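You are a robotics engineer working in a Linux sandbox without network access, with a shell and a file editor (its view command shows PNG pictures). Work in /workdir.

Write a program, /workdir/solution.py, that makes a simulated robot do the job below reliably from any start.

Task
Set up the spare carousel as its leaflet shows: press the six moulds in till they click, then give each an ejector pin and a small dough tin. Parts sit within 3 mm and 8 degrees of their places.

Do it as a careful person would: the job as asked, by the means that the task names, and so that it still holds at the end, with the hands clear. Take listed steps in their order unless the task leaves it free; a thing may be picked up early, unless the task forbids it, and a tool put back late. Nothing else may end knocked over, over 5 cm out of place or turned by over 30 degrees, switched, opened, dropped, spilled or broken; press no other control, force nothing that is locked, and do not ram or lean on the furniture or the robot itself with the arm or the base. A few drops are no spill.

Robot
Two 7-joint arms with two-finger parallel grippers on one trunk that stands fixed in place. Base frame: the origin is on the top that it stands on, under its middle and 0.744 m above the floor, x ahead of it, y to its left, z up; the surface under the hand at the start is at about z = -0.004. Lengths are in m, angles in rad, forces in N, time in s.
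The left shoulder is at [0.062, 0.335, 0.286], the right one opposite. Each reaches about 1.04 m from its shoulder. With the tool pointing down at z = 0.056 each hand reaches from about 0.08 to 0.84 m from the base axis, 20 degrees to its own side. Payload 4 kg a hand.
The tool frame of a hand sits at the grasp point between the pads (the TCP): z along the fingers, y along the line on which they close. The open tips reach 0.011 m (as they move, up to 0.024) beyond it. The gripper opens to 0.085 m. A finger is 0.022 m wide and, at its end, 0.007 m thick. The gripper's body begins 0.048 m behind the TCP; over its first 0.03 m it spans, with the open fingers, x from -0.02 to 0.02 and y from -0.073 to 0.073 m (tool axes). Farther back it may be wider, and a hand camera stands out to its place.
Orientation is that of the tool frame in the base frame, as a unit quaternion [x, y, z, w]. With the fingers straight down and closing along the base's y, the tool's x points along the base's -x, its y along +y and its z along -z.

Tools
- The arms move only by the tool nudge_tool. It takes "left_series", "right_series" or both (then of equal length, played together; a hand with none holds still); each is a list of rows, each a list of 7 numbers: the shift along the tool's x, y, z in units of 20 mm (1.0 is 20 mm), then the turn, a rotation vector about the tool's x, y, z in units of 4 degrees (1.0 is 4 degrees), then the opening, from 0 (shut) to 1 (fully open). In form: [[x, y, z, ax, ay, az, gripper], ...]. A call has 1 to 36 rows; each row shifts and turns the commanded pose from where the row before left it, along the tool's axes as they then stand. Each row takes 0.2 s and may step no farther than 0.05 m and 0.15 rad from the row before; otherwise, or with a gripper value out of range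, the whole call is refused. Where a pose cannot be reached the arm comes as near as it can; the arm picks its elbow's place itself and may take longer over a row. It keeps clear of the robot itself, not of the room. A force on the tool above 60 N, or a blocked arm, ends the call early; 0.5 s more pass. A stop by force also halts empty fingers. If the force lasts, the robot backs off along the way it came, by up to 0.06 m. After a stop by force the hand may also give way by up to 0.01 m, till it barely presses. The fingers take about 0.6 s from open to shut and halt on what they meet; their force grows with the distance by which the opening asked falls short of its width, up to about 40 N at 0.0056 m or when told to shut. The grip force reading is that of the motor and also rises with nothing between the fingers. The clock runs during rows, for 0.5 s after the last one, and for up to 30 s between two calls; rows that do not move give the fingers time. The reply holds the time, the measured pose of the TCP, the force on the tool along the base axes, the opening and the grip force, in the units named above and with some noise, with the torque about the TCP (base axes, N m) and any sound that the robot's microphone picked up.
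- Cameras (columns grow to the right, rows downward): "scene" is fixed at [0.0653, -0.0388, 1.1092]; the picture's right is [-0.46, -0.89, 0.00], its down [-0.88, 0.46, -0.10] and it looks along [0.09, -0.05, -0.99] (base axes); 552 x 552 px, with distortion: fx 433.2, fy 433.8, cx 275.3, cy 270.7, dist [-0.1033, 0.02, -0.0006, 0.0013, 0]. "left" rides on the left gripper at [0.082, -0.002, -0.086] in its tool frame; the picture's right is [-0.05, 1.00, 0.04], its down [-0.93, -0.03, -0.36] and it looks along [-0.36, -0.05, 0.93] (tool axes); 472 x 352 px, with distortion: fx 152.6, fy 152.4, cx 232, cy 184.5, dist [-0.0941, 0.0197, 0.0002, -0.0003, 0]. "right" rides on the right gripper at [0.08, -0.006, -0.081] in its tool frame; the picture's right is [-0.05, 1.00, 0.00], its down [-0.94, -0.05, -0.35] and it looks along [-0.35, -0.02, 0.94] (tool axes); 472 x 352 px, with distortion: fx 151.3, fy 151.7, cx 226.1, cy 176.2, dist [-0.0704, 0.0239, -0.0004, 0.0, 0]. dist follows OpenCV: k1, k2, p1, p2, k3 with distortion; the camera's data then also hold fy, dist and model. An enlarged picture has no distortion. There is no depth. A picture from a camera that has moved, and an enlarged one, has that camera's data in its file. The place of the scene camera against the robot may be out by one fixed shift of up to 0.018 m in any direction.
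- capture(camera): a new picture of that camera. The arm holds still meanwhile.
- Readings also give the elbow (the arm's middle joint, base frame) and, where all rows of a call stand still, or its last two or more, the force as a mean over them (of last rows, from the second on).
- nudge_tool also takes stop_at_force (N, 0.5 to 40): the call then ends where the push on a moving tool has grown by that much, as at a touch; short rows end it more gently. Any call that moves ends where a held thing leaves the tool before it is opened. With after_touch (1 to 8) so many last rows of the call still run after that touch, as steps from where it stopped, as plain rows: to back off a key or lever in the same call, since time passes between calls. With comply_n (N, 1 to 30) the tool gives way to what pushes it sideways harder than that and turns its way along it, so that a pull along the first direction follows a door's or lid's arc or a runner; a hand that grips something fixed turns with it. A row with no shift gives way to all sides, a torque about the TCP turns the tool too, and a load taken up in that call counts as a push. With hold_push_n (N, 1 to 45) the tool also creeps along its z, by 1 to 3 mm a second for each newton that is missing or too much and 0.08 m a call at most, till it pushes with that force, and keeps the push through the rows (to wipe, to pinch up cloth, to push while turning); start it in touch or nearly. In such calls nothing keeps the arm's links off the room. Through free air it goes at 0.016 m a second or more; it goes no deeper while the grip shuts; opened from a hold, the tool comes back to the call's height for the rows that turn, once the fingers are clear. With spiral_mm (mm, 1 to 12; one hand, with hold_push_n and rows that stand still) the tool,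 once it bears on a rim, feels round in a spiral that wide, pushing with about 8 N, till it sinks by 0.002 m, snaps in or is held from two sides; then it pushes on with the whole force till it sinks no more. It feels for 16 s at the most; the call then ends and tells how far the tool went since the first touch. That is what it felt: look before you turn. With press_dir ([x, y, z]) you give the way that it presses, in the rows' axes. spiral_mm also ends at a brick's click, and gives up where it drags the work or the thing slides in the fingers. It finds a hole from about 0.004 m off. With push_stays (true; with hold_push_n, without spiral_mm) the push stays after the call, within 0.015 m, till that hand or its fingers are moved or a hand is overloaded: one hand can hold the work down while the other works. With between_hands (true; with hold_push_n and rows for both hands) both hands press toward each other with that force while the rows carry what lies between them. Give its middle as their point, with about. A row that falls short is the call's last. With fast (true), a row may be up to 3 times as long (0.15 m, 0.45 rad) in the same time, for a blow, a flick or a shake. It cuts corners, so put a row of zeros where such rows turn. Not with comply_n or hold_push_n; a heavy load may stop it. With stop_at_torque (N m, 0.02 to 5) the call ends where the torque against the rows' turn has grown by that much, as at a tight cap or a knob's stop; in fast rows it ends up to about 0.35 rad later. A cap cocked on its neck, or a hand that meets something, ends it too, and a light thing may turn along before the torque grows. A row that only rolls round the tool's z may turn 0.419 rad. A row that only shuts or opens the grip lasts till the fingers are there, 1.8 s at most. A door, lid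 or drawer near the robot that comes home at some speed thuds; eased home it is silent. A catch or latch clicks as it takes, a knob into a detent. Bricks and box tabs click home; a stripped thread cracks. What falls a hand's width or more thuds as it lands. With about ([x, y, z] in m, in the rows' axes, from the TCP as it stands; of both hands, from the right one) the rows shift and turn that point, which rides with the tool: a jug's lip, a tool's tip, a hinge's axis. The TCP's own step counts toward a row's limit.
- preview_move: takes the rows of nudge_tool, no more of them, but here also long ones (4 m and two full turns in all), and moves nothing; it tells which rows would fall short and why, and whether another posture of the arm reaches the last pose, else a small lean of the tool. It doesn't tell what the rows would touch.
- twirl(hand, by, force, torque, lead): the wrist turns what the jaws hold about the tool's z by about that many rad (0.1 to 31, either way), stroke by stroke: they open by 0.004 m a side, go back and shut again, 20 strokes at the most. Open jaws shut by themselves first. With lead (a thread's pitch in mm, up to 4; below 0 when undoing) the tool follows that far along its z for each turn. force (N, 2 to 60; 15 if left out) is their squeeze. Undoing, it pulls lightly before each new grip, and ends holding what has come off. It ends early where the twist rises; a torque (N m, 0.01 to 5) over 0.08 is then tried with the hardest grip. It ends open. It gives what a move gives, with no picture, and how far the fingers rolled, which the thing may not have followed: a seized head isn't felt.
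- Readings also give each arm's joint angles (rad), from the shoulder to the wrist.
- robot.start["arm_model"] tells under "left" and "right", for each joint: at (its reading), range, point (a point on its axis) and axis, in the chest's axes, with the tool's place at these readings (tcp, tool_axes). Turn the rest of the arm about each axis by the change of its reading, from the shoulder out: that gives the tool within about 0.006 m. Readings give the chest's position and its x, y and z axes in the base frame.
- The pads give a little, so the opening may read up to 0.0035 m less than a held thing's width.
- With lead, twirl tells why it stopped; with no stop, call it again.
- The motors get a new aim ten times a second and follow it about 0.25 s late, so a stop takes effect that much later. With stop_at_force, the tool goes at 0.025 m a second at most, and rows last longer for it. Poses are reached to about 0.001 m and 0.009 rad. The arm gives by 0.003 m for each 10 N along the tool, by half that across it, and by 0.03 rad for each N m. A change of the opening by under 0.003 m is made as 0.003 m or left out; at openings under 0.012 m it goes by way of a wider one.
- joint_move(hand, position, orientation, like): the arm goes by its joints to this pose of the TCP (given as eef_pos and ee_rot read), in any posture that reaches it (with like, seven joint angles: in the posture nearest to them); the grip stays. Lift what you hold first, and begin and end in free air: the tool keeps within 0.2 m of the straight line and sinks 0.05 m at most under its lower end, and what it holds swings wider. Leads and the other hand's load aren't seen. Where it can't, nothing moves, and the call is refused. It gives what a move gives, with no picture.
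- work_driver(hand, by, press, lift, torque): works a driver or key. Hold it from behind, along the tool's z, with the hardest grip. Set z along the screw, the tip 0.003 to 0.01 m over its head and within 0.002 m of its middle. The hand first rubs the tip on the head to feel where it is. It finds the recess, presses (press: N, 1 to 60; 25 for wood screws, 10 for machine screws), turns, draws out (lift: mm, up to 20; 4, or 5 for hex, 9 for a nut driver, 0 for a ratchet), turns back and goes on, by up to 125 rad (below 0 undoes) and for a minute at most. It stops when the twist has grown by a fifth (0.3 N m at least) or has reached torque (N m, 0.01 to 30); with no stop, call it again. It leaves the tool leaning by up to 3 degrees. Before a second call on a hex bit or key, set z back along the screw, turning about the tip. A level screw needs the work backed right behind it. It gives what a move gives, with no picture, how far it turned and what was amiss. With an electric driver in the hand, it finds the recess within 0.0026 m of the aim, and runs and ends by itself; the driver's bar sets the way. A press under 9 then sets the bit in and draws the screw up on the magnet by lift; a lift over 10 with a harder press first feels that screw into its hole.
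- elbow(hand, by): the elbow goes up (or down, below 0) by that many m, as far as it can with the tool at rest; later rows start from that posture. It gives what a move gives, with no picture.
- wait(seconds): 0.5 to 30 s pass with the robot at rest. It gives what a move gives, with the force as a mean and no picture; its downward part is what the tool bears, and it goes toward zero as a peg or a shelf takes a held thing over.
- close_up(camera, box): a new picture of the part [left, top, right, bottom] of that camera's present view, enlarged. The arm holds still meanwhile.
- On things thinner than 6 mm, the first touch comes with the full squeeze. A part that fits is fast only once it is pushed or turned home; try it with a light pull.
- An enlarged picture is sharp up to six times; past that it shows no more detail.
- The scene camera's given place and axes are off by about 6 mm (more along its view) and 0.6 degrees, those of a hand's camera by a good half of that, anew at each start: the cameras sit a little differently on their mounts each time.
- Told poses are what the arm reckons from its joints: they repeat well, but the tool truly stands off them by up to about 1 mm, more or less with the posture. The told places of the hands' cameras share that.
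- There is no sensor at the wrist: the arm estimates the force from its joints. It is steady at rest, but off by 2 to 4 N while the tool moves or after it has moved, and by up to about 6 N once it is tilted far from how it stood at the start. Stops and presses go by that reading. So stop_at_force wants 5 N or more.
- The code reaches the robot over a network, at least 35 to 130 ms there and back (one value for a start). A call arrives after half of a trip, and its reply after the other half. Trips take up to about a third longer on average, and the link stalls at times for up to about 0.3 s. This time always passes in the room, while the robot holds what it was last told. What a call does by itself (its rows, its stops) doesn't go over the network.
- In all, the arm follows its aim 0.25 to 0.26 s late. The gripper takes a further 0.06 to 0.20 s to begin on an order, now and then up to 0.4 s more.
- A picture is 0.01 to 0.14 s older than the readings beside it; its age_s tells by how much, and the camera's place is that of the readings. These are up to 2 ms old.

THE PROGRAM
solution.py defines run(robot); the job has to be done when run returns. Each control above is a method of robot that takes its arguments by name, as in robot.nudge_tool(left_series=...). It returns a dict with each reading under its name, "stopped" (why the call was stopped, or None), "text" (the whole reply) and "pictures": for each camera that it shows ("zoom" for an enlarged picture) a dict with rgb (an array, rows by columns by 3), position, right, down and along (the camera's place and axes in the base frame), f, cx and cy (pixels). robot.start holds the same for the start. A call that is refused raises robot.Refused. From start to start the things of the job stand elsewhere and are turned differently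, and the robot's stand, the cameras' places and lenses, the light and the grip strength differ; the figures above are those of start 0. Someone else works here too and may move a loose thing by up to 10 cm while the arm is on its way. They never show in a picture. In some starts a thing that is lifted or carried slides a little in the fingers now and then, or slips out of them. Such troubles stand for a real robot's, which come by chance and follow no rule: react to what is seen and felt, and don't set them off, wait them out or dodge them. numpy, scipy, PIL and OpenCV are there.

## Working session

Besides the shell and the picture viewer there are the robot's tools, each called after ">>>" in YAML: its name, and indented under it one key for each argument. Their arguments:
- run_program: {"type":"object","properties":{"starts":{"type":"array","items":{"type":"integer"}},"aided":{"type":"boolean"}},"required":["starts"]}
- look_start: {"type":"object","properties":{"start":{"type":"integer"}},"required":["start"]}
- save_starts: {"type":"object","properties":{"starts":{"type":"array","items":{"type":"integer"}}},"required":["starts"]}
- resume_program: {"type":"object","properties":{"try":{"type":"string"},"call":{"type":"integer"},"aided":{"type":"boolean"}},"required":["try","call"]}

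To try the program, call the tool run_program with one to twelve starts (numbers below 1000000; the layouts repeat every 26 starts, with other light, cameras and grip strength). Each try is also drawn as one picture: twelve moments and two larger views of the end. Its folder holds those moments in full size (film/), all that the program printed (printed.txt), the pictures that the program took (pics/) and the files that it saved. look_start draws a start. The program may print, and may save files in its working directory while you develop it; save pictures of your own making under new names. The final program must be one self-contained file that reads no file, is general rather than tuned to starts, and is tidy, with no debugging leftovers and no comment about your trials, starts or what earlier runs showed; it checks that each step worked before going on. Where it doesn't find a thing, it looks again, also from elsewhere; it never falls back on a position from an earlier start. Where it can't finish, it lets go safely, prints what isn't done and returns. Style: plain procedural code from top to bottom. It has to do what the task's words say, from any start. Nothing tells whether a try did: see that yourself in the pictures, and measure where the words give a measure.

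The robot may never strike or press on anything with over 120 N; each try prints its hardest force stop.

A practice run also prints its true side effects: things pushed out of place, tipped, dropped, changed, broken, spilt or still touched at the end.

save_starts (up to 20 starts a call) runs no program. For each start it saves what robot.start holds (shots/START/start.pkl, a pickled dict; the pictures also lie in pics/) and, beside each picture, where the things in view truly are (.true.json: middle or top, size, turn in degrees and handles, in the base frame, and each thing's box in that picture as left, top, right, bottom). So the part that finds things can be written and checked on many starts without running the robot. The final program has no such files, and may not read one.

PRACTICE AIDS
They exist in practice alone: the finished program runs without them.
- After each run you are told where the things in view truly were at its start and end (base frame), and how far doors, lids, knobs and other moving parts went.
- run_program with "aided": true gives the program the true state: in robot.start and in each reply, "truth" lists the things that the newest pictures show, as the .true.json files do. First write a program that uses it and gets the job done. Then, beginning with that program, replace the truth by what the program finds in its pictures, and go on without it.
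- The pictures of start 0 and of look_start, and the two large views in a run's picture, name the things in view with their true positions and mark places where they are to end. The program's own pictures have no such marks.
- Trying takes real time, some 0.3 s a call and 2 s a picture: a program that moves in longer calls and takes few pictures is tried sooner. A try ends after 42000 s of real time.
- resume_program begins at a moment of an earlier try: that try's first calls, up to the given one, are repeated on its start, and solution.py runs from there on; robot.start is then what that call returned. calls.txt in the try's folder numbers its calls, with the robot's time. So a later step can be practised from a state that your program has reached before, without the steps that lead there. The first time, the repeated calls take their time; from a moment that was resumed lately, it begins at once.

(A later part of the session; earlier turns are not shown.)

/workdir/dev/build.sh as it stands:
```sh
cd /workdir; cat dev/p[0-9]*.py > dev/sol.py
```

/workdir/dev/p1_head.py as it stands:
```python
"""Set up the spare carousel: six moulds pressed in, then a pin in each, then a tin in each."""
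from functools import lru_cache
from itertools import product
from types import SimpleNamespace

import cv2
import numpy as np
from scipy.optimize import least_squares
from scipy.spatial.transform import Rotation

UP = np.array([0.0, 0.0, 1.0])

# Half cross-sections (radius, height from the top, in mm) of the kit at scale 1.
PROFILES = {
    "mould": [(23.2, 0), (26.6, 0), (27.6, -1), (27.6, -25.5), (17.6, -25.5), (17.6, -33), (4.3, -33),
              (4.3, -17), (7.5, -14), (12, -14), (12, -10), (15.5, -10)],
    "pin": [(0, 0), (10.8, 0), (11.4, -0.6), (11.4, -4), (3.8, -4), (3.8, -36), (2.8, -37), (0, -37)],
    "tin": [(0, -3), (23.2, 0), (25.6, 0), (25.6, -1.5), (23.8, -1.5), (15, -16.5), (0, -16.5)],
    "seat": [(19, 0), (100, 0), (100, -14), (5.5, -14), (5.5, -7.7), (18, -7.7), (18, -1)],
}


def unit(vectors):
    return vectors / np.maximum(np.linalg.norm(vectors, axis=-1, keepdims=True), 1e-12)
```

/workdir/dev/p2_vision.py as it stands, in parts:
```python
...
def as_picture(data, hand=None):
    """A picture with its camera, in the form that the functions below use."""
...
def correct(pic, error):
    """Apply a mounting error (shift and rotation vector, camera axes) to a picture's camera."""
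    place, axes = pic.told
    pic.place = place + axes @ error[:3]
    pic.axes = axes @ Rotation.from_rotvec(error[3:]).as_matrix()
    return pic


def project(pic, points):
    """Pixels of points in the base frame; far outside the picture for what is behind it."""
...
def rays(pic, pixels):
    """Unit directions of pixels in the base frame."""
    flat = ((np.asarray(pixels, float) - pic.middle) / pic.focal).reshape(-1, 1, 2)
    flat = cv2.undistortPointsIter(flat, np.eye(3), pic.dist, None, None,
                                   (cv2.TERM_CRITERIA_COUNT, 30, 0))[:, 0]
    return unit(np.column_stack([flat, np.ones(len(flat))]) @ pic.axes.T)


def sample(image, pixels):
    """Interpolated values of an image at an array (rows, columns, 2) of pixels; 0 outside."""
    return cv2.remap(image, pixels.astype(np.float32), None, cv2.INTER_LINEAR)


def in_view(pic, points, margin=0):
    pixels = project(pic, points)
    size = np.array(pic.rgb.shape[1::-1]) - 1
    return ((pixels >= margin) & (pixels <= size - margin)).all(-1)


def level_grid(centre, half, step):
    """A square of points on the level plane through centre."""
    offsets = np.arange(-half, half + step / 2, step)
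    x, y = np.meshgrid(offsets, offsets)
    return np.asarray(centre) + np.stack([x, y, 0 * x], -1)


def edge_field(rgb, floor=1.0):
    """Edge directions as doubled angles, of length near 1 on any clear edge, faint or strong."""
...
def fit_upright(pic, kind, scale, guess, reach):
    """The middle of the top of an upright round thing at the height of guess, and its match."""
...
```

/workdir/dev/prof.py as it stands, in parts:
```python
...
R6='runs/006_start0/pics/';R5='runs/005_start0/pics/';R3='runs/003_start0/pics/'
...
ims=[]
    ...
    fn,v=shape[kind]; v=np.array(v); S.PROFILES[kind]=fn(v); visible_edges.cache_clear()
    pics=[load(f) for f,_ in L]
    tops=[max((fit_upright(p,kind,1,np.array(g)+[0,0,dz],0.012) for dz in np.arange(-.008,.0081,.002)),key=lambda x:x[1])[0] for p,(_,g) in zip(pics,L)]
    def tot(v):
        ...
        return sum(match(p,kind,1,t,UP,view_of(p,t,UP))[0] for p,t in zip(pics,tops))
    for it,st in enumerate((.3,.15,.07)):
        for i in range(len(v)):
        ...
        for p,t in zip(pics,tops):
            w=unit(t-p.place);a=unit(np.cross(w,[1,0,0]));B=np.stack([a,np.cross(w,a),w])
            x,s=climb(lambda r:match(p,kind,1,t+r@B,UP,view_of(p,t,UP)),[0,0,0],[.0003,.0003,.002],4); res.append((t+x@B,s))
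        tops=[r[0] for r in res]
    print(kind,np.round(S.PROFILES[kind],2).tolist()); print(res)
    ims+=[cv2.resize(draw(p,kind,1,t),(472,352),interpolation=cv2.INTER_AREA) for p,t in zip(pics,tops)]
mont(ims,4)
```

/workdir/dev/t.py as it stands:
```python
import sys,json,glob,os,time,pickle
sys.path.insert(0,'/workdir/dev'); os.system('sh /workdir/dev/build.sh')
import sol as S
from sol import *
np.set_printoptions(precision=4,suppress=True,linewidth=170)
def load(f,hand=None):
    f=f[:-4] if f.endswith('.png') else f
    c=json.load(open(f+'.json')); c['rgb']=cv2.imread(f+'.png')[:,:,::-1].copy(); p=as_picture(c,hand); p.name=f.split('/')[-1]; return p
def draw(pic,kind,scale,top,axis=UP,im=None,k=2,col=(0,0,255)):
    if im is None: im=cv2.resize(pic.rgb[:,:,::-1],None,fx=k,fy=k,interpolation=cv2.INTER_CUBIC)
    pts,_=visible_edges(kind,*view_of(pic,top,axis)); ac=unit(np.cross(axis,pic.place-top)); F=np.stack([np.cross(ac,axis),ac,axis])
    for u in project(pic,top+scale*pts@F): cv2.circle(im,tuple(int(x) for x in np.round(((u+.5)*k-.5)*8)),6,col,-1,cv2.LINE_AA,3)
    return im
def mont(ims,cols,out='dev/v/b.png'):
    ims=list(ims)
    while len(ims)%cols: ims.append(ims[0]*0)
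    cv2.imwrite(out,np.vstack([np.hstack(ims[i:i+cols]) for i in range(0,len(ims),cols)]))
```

View /workdir/dev/v/b.png

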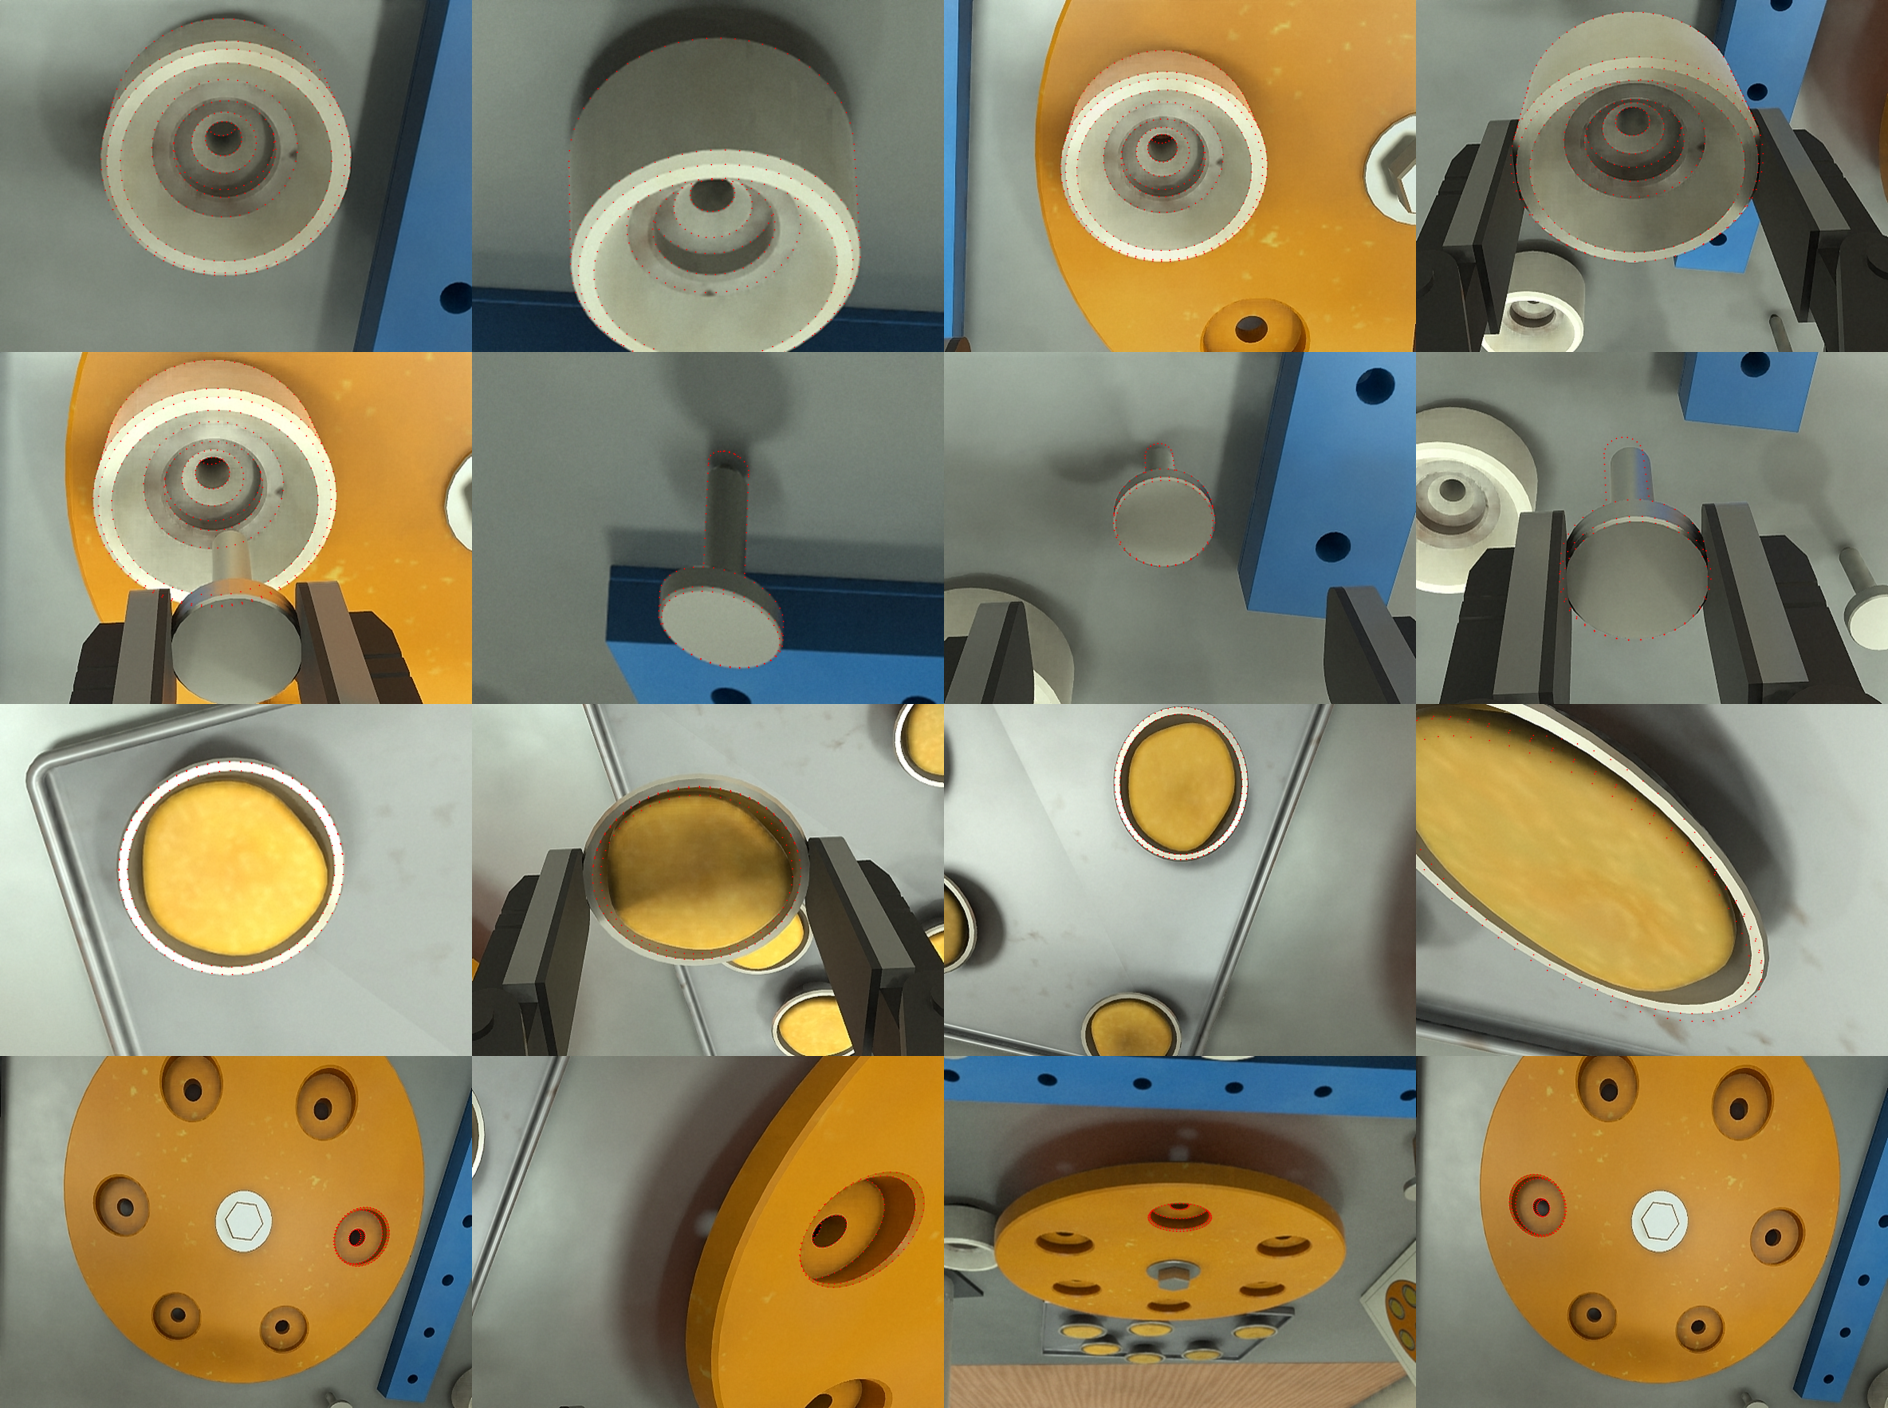

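```bash
cd /workdir; cat >> dev/p1_head.py <<'E'
SEAT_CIRCLE = 0.0845
DISC_RADIUS = 0.121
DISC_TOP = 0.045
E
cat >> dev/p2_vision.py <<'E'


def ring_map(pic, grid, radii):
    """For each point of a level grid: how complete the circles of these radii around it are."""
    step = grid[0, 1, 0] - grid[0, 0, 0]
    middle = grid.mean((0, 1))
    shrink = step * pic.focal[0] / np.linalg.norm(middle - pic.place)
    rgb = cv2.GaussianBlur(pic.rgb, (0, 0), 0.35 * shrink) if shrink > 1.5 else pic.rgb
    top = cv2.remap(rgb, project(pic, grid).astype(np.float32), None, cv2.INTER_CUBIC,
                    borderMode=cv2.BORDER_REPLICATE)
    field = edge_field(top, 0.5) * in_view(pic, grid, 1)[..., None]
    size = int(max(radii) / step) + 2
    y, x = np.mgrid[-size:size + 1, -size:size + 1]
    ring = sum(np.maximum(0, 1 - abs(np.hypot(x, y) - radius / step)) for radius in radii)
    kernel = ring / ring.sum() * np.exp(2j * np.arctan2(y, x))
    return cv2.filter2D(field[..., 0], -1, kernel.real) + cv2.filter2D(field[..., 1], -1, kernel.imag)


# ---------------------------------------------------------------- the carousel in pictures

def find_disc(pics):
    """The rough middle of the orange disc, where these pictures agree on it, and their agreement."""
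    grid = level_grid([0.3, 0, DISC_TOP], 1.2, 0.005)
    orange, seen = np.zeros(grid.shape[:2]), np.full(grid.shape[:2], 0.5)
    for pic in pics:
        hue, saturation, value = cv2.split(cv2.cvtColor(pic.rgb, cv2.COLOR_RGB2HSV))
        pixels = project(pic, grid)
        orange += sample(np.float32((hue > 4) & (hue < 32) & (saturation > 110) & (value > 70)), pixels)
        seen += sample(np.float32(value > 55), pixels)
    radius = np.hypot(*np.mgrid[-33:34, -33:34]) * 0.005 / DISC_RADIUS
    inside, around = radius < 0.95, (radius > 1.1) & (radius < 1.35)
    score = cv2.filter2D(orange / seen, -1, inside / inside.sum() - around / around.sum())
    return grid[np.unravel_index(score.argmax(), score.shape)], score.max()


def seat_places(middle, turn, scale):
    """The six seats of a disc (or of arrays of discs)."""
    angles = np.asarray(turn)[..., None] + np.arange(6) * np.pi / 3
    ring = np.stack([np.cos(angles), np.sin(angles), 0 * angles], -1)
    return np.asarray(middle)[..., None, :] + SEAT_CIRCLE * np.asarray(scale)[..., None, None] * ring


def sight_seats(pic, middle, reach):
    """The pixels of the empty seats in a picture of the whole disc."""
    grid = level_grid(middle, DISC_RADIUS + reach, 0.0012)
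    rings = np.max([ring_map(pic, grid, [radius]) for radius in (0.0175, 0.019, 0.0205, 0.022)], 0)
    rings = cv2.dilate(rings, np.ones((5, 5)))
    middles = level_grid(middle, reach, 0.002).reshape(-1, 3)
    best = (-1, None, None)
    for turn, scale in product(np.radians(np.arange(0, 60, 2)), np.arange(0.88, 1.17, 0.02)):
        seats = seat_places(middles, turn, scale)
        score = sample(rings, (seats - grid[0, 0])[..., :2] / 0.0012).mean(1)
        best = max(best, (score.max(), seats[score.argmax()], scale), key=lambda item: item[0])
    _, seats, scale = best
    for reach in (0.005, 0.001):
        fits = [fit_upright(pic, "seat", scale, seat, reach) for seat in seats]
        seats = np.array([top for top, _ in fits])
        good = np.array([share > 0.35 for _, share in fits])
        sides = np.linalg.norm(seats - np.roll(seats, 1, 0), axis=1)[good & np.roll(good, 1)]
        scale = sides.mean() / SEAT_CIRCLE if len(sides) else scale
    return project(pic, seats[good])


def adjust_camera(sightings, middle, known_scale=None):
    """The camera's mounting error and the disc that best explain the seats seen from several sides."""
    def on_disc(pic, pixels, error, height):
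        directions = rays(correct(pic, error), pixels)
        return pic.place + directions * (height - pic.place[2]) / directions[:, 2:]

    def misses(x):
        seats = seat_places(x[6:9], x[9], x[10])
        points = np.vstack([on_disc(pic, pixels, x[:6], x[8]) for pic, pixels in sightings])
        offsets = points[:, None, :2] - seats[:, :2]
        return offsets[np.arange(len(points)), np.linalg.norm(offsets, axis=2).argmin(1)].ravel()

    def residuals(x):
        size = (x[10] - known_scale) / 0.002 if known_scale else 0
        return np.r_[misses(x) / 0.0005, x[:3] / 0.006, x[3:6] / 0.01, size]

    first = on_disc(*max(sightings, key=lambda item: len(item[1])), np.zeros(6), middle[2])
    circle = np.linalg.lstsq(np.c_[2 * first[:, :2], np.ones(len(first))],
                             (first[:, :2] ** 2).sum(1), rcond=None)[0]
    spoke = first[0, :2] - circle[:2]
    start = np.r_[np.zeros(6), circle[:2], middle[2], np.arctan2(spoke[1], spoke[0]),
                  np.linalg.norm(spoke) / SEAT_CIRCLE]
    x = least_squares(residuals, start, loss="soft_l1", f_scale=2.0, x_scale=0.01).x
    return x[:6], x[6:9], x[9], x[10], np.sqrt(np.mean(misses(x) ** 2))
E
cat > dev/cal.py <<'E'
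from t import *
for i in sorted(int(x) for x in os.listdir('shots')):
    s=pickle.load(open(f'shots/{i}/start.pkl','rb'))
    c,sc=find_disc([as_picture(p) for p in s['pictures'].values()]); print('%d(%d): %.3f %.3f %.2f'%(i,i%26,c[0],c[1],sc),end=' | ')
print()
for d in sys.argv[1:]:
    fs=sorted(glob.glob(d+'/pics/*.png'))
    C,_=find_disc([load(f) for f in fs[:3]])
    t0=time.time()
    sg=[(p,sight_seats(p,C,0.035)) for p in map(load,fs[-5:])]; print(d,[len(x[1]) for x in sg],time.time()-t0)
    print(adjust_camera(sg,C)); print(adjust_camera(sg[:2]+sg[3:],C)); print(adjust_camera(sg[:3],C),time.time()-t0)
E
python3 dev/cal.py runs/007_start*
```

```text
0(0): 0.315 -0.240 0.83 | 1(1): 0.360 -0.090 0.80 | 2(2): 0.420 -0.610 0.65 | 3(3): 0.390 -0.660 0.64 | 4(4): 0.330 -0.040 0.76 | 5(5): 0.315 -0.145 0.76 | 6(6): 0.375 -0.150 0.81 | 7(7): 0.400 -0.305 0.65 | 8(8): 0.340 -0.330 0.74 | 9(9): 0.350 0.050 0.76 | 10(10): 0.325 -0.210 0.69 | 11(11): 0.305 -0.120 0.71 | 12(12): 0.290 -0.280 0.74 | 13(13): 0.280 -0.280 0.79 | 14(14): 0.350 -0.015 0.75 | 15(15): 0.310 -0.310 0.59 | 16(16): 0.200 -0.695 0.69 | 17(17): 0.340 -0.055 0.74 | 18(18): 0.320 -0.200 0.76 | 19(19): 0.375 -0.625 0.73 | 20(20): 0.325 -0.050 0.77 | 21(21): 0.430 -0.480 0.71 | 22(22): 0.375 -0.130 0.76 | 23(23): 0.325 -0.135 0.79 | 24(24): 0.320 -0.055 0.79 | 25(25): 0.320 -0.195 0.68 | 26(0): 0.320 -0.230 0.80 | 29(3): 0.410 -0.665 0.58 | 33(7): 0.410 -0.300 0.66 | 36(10): 0.315 -0.210 0.73 | 42(16): 0.200 -0.720 0.64 | 49(23): 0.340 -0.120 0.76 | 52(0): 0.310 -0.225 0.73 | 55(3): 0.390 -0.670 0.71 | 59(7): 0.410 -0.300 0.71 | 62(10): 0.315 -0.205 0.74 | 68(16): 0.220 -0.715 0.70 | 75(23): 0.330 -0.120 0.75 | 78(0): 0.305 -0.245 0.79 | 81(3): 0.405 -0.650 0.65 | 85(7): 0.415 -0.305 0.78 | 88(10): 0.320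 -0.205 0.78 | 94(16): 0.195 -0.695 0.73 | 104(0): 0.305 -0.230 0.72 | 111(7): 0.410 -0.310 0.78 | 120(16): 0.215 -0.710 0.72 | 
runs/007_start0 [6, 6, 6, 6, 6] 3.316021203994751
(array([ 0.0025,  0.0007,  0.0001, -0.0017,  0.0025, -0.0059]), array([ 0.3133, -0.241 ,  0.039 ]), np.float64(0.3547437888817069), np.float64(1.0004627723706085), np.float64(0.00018958245414817262))
(array([ 0.0025,  0.0008,  0.0002, -0.0014,  0.0027, -0.006 ]), array([ 0.3133, -0.241 ,  0.039 ]), np.float64(0.3550120833948537), np.float64(1.0001178985210784), np.float64(0.00019403931836990983))
(array([ 0.0028,  0.0009, -0.0001, -0.0016,  0.0011, -0.0042]), array([ 0.3134, -0.2409,  0.0391]), np.float64(0.3526041389230606), np.float64(1.0014098906330466), np.float64(0.00016733153943908108)) 3.534414768218994
runs/007_start16 [6, 6, 6, 6, 6] 3.1823854446411133
(array([-0.0023,  0.0012,  0.0004, -0.0025,  0.0022, -0.0023]), array([ 0.2096, -0.7088,  0.0384]), np.float64(0.38226770941793947), np.float64(0.9448628456522732), np.float64(0.00018260141184363676))
(array([-0.0021,  0.0013,  0.0001, -0.0022,  0.0017, -0.0022]), array([ 0.2095, -0.7088,  0.0384]), np.float64(0.38217038416442173), np.float64(0.945908625348047), np.float64(0.000180559737359473))
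(array([-0.0021,  0.0011,  0.0003, -0.0026,  0.0004,  0.0013]), array([ 0.2095, -0.7089,  0.0389]), np.float64(0.37850046008302696), np.float64(0.94399396017537), np.float64(7.968836156019461e-05)) 3.313324213027954
runs/007_start7 [6, 6, 6, 6, 6] 3.0677428245544434
(array([ 0.0014, -0.0035, -0.0005, -0.0006,  0.0012,  0.0036]), array([ 0.4121, -0.3047,  0.0338]), np.float64(0.7390806992823654), np.float64(0.9188329805732717), np.float64(0.00017430809774767917))
(array([ 0.0016, -0.0034, -0.0007, -0.0006,  0.0007,  0.0034]), array([ 0.4122, -0.3047,  0.0338]), np.float64(0.739356810669411), np.float64(0.9193096461157481), np.float64(0.00013965559068857127))
(array([ 0.0011, -0.0032, -0.0006, -0.0005,  0.003 ,  0.0021]), array([ 0.4121, -0.3044,  0.0335]), np.float64(0.7413905057867324), np.float64(0.9206537118714998), np.float64(9.419085376629509e-05)) 3.239598035812378
```

```bash
cd /workdir; python3 - <<'E'
s=open('dev/prof.py').read()
i=s.index("sets={"); j=s.index("ims=[]")
s=s[:i]+'''
E0=np.array([0.0025,0.0007,0.0001,-0.0017,0.0025,-0.0059])
R7='runs/007_start0/pics/'; z=sorted(glob.glob(R7+'*.png'))[-5:]
seats=seat_places([0.3133,-0.241,0.040],0.3547,1.0)
sets={'mould':[(R6+'031_zoom',[.364,-.012,.029]),(R6+'063_zoom',[.327,-.159,.066]),(R6+'036_zoom',[.364,-.012,.112]),(R6+'080_zoom',[.327,-.159,.066])],
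'pin':[(R5+'008_zoom',[.253,-.011,.033]),(R6+'070_zoom',[.253,-.011,.033]),(R6+'075_zoom',[.253,-.011,.1337]),(R6+'080_zoom',[.3253,-.162,.1135])],
'tin':[(R6+'087_zoom',[.37,-.502,.0165]),(R6+'094_zoom',[.37,-.502,.1135]),(R3+'012_zoom',[.26,-.472,.0165]),(R6+'102_zoom',[.327,-.159,.073])],
'seat':[(R3+'013_zoom',[.2965,-.327,.040]),(z[0],seats[0]),(z[1],seats[3]),(z[2],seats[2])]}
shape={'mould':(lambda v:[(v[0],0),(v[1],0),(v[10],v[1]-v[10]),(v[10],v[2]),(17.6,v[2]),(17.6,-33),(v[3],-33),(v[3],v[4]),(v[5],v[6]),(v[7],v[6]),(v[7],v[8]),(v[9],v[8])],np.array([23.2,26.15,-23.7,4.3,-18,7.6,-15.1,11.8,-10.3,16.7,27.6])*1.04),
'pin':(lambda v:[(0,0),(v[0],0),(v[4],v[0]-v[4]),(v[4],v[1]),(v[2],v[1]),(v[2],v[3]),(v[5],-37),(0,-37)],[11.1,-4.9,3.9,-35,11.7,2.4]),
'tin':(lambda v:[(0,-3),(v[0],0),(v[3],0),(v[3],v[1]),(23.8,v[1]),(v[2],-16.5),(0,-16.5)],[23.3,-1,16,25.7]),
'seat':(lambda v:[(v[4],0),(100,0),(100,v[3]),(v[0],v[3]),(v[0],v[1]),(v[2],v[1]),(v[2],v[2]-v[4])],[5.8,-8.3,18.3,-15.6,19.4])}
'''+s[j:]
s=s.replace("pics=[load(f) for f,_ in L]","pics=[correct(load(f),E0*('005_start' not in f)) for f,_ in L]").replace("np.arange(-.008,.0081,.002)","[0]").replace("[.0003,.0003,.002]","[.0003,.0003,0]").replace("B=np.stack([a,np.cross(w,a),w])","B=np.eye(3)").replace("(.3,.15,.07)","(.25,.25,.12,.06)")
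s=s.replace("cv2.resize(draw(p,kind,1,t),(472,352),interpolation=cv2.INTER_AREA)","crop(p,kind,t)").replace("ims=[]","""ims=[]
def crop(p,kind,t):
    im=draw(p,kind,1,t,k=3); u=project(p,t-[0,0,.012*(kind=='pin')])*3; w=int(3*p.focal[0]*{'mould':.075,'pin':.05,'tin':.065,'seat':.055}[kind]/((t-p.place)@p.axes[:,2]))
    return cv2.resize(cv2.getRectSubPix(im,(w,w),tuple(u)),(440,440),interpolation=cv2.INTER_AREA)""")
open('dev/prof2.py','w').write(s.replace("mont(ims,4)","mont(ims[4:],4)"))
E
python3 dev/prof2.py
```

```text
mould [[24.44, 0.0], [27.45, 0.0], [28.95, -1.51], [28.95, -25.29], [17.6, -25.29], [17.6, -33.0], [4.47, -33.0], [4.47, -18.52], [8.02, -15.5], [12.46, -15.5], [12.46, -10.14], [17.49, -10.14]]
[(array([ 0.3644, -0.0122,  0.029 ]), np.float64(0.6135914167398957)), (array([ 0.3265, -0.1595,  0.066 ]), np.float64(0.6409498912461158)), (array([ 0.3642, -0.0116,  0.112 ]), np.float64(0.3369574494205027)), (array([ 0.3263, -0.1596,  0.066 ]), np.float64(0.5047342878406195))]
pin [[0.0, 0.0], [11.22, 0.0], [11.7, -0.48], [11.7, -5.15], [3.78, -5.15], [3.78, -34.21], [0.41, -37.0], [0.0, -37.0]]
[(array([ 0.2533, -0.0152,  0.033 ]), np.float64(0.5724015961071542)), (array([ 0.2522, -0.0108,  0.033 ]), np.float64(0.5292101434170298)), (array([ 0.2507, -0.0108,  0.1337]), np.float64(0.31509898025972677)), (array([ 0.3226, -0.1616,  0.1135]), np.float64(0.324162394968431))]
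tin [[0.0, -3.0], [23.68, 0.0], [25.7, 0.0], [25.7, -0.57], [23.8, -0.57], [13.28, -16.5], [0.0, -16.5]]
[(array([ 0.3692, -0.5034,  0.0165]), np.float64(0.8251090055288683)), (array([ 0.3705, -0.5032,  0.1135]), np.float64(0.3286072666546872)), (array([ 0.2622, -0.4705,  0.0165]), np.float64(0.498357954185877)), (array([ 0.3271, -0.1597,  0.073 ]), np.float64(0.7838145089486006))]
seat [[19.15, 0.0], [100.0, 0.0], [100.0, -15.73], [5.92, -15.73], [5.92, -8.0], [18.67, -8.0], [18.67, -0.48]]
[(array([ 0.2974, -0.3158,  0.04  ]), np.float64(0.621675303260439)), (array([ 0.3922, -0.2115,  0.04  ]), np.float64(0.7321387591825775)), (array([ 0.2345, -0.2706,  0.04  ]), np.float64(0.6899703476668099)), (array([ 0.2484, -0.1873,  0.04  ]), np.float64(0.730836739308856))]
```

View /workdir/dev/v/b.png

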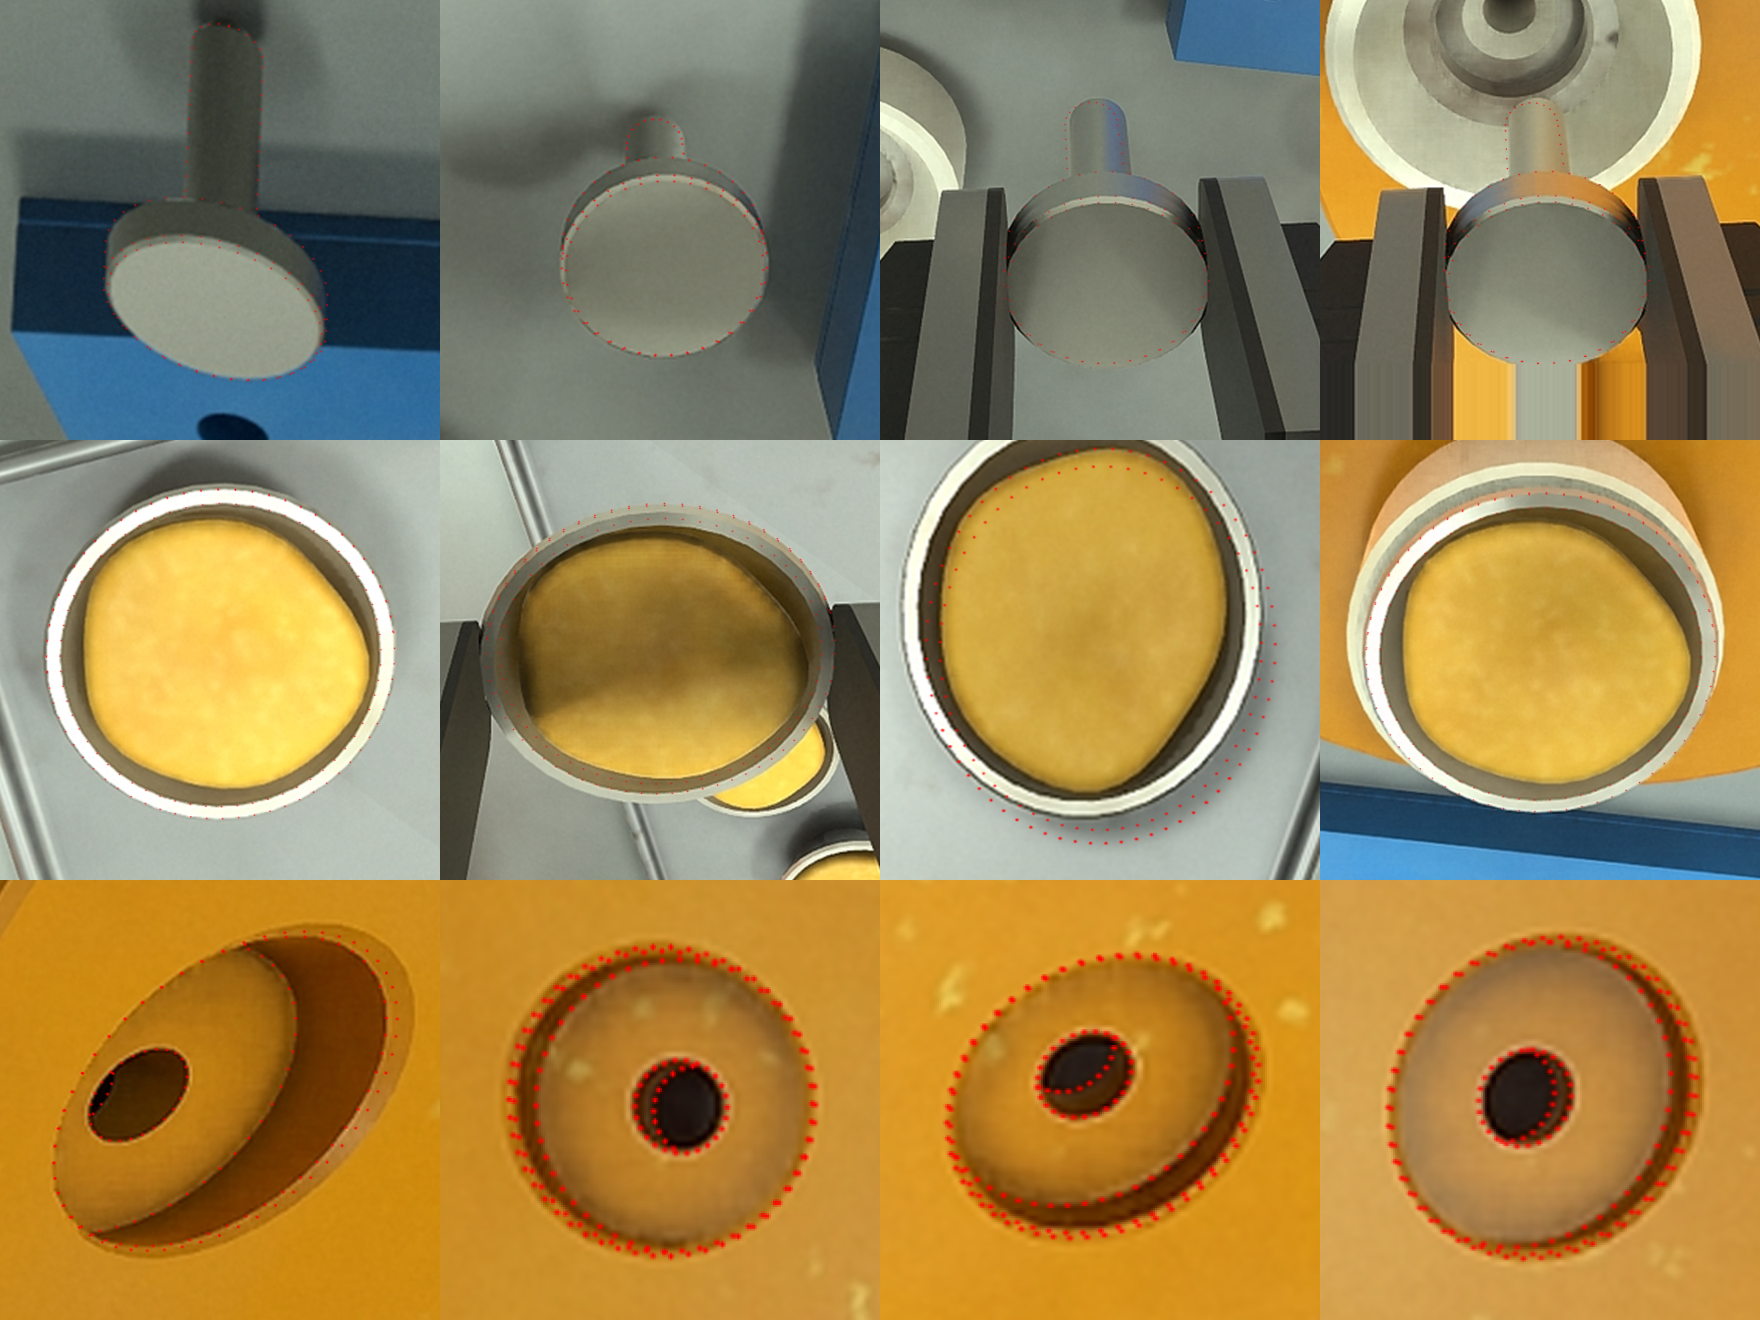

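```bash
cd /workdir
python3 - <<'E'
s=open('dev/p1_head.py').read()
i=s.index('PROFILES = {'); j=s.index('}\n',i)+2
s=s[:i]+'''PROFILES = {
    "mould": [(23.8, 0), (26.8, 0), (28.3, -1.5), (28.3, -24.4), (18, -24.4), (18, -33.2), (4.4, -33.2),
              (4.4, -18.5), (7.8, -15.4), (12.1, -15.4), (12.1, -10.4), (17.1, -10.4)],
    "pin": [(0, 0), (10.9, 0), (11.4, -0.5), (11.4, -4.9), (3.8, -4.9), (3.8, -35), (1.9, -37), (0, -37)],
    "tin": [(0, -3), (23.5, 0), (25.6, 0), (0, -16.6)],
    "seat": [(20, 0), (100, 0), (100, -16.6), (5.85, -16.6), (5.85, -8.9), (18.5, -8.9), (18.5, -1.5)],
}
'''+s[j:]
open('dev/p1_head.py','w').write(s)
E
cat >> dev/p2_vision.py <<'E'


# ---------------------------------------------------------------- the bench in pictures

def raised_points(first, second):
    """Points in space that two pictures, taken a short way apart, both show."""
    one, two = (cv2.cvtColor(pic.rgb, cv2.COLOR_RGB2GRAY) for pic in (first, second))
    corners = cv2.goodFeaturesToTrack(one, 2500, 0.004, 3)
    if corners is None:
        return np.zeros((0, 3))
    flow = cv2.DISOpticalFlow_create(cv2.DISOPTICAL_FLOW_PRESET_MEDIUM).calc(one, two, None)
    options = dict(winSize=(9, 9), maxLevel=1, flags=cv2.OPTFLOW_USE_INITIAL_FLOW)
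    there, found, _ = cv2.calcOpticalFlowPyrLK(one, two, corners, corners + sample(flow, corners), **options)
    window = np.array(list(product(range(-3, 4), repeat=2)))
    patches = [sample(np.float32(image), pixels + window) for image, pixels in ((one, corners), (two, there))]
    patches = [unit(patch - patch.mean(1, keepdims=True)) for patch in patches]
    a, b = rays(first, corners), rays(second, there)
    normal = np.cross(a, b)
    length = (np.cross(second.place - first.place, b) * normal).sum(1) / ((normal ** 2).sum(1) + 1e-12)
    points = first.place + a * length[:, None]
    miss = np.linalg.norm(project(second, points) - there[:, 0], axis=1)
    return points[(found[:, 0] > 0) & (miss < 0.4) & (length > 0.1) & (length < 0.62)
                  & ((patches[0] * patches[1]).sum(1) > 0.9)]
E
cat > dev/sv0.py <<'E'
from t import *
ims=[]
for d,tz,sc in (('runs/007_start0',-.004,1),('runs/007_start7',-.01,.965),('runs/007_start16',-.004,.95)):
    fs=sorted(glob.glob(d+'/pics/*.png'))[3:-5]
    full=[load(f) for f in fs if 'zoom' not in f]; zs=[load(f) for f in fs if 'zoom' in f]
    P=np.vstack([raised_points(a,b) for a,b in zip(full,full[1:]) if 0.03<np.linalg.norm(a.place-b.place)<0.04])
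    C,_=find_disc(full)
    g=level_grid([C[0],C[1]+.15,tz+.03],0.62,0.002)
    im=np.zeros(g.shape,np.uint8);best=np.full(g.shape[:2],9.)
    for p in zs:
        w=np.linalg.norm((g-p.place)[...,:2],axis=-1)+9*~in_view(p,g); m=w<best; best[m]=w[m]; im[m]=sample(p.rgb,project(p,g))[m][:,::-1]
    for q in P[P[:,2]>tz+0.055]:
        u=(q-g[0,0])[:2]/0.002; c=cv2.applyColorMap(np.uint8([[min(255,q[2]/.3*255)]]),cv2.COLORMAP_JET)[0,0]
        cv2.circle(im,(int(u[0]),int(u[1])),1,tuple(int(x) for x in c),-1)
    for kind,h,radii,col,thr in (('mould',.033,[.0238,.0275],(0,0,255),.3),('pin',.037,[.0112],(255,0,255),.35),('tin',.0205,[.0232,.0256],(0,255,0),.3)):
        for p in zs:
            r=rays(p,[[236,176]])[0]; mid=p.place+r*(tz+h*sc-p.place[2])/r[2]
            G=level_grid(mid,0.34,0.0012); m=ring_map(p,G,np.array(radii)*sc)
            for i,j in zip(*np.nonzero((m==cv2.dilate(m,np.ones((15,15))))&(m>thr))):
                u=(G[i,j]-g[0,0])[:2]/0.002; cv2.circle(im,(int(u[0]),int(u[1])),int(m[i,j]*30),col,1)
    ims.append(im)
mont(ims,3)
E
time python3 dev/sv0.py
```

```text
real	1m5.002s
user	0m57.178s
sys	0m1.763s
```

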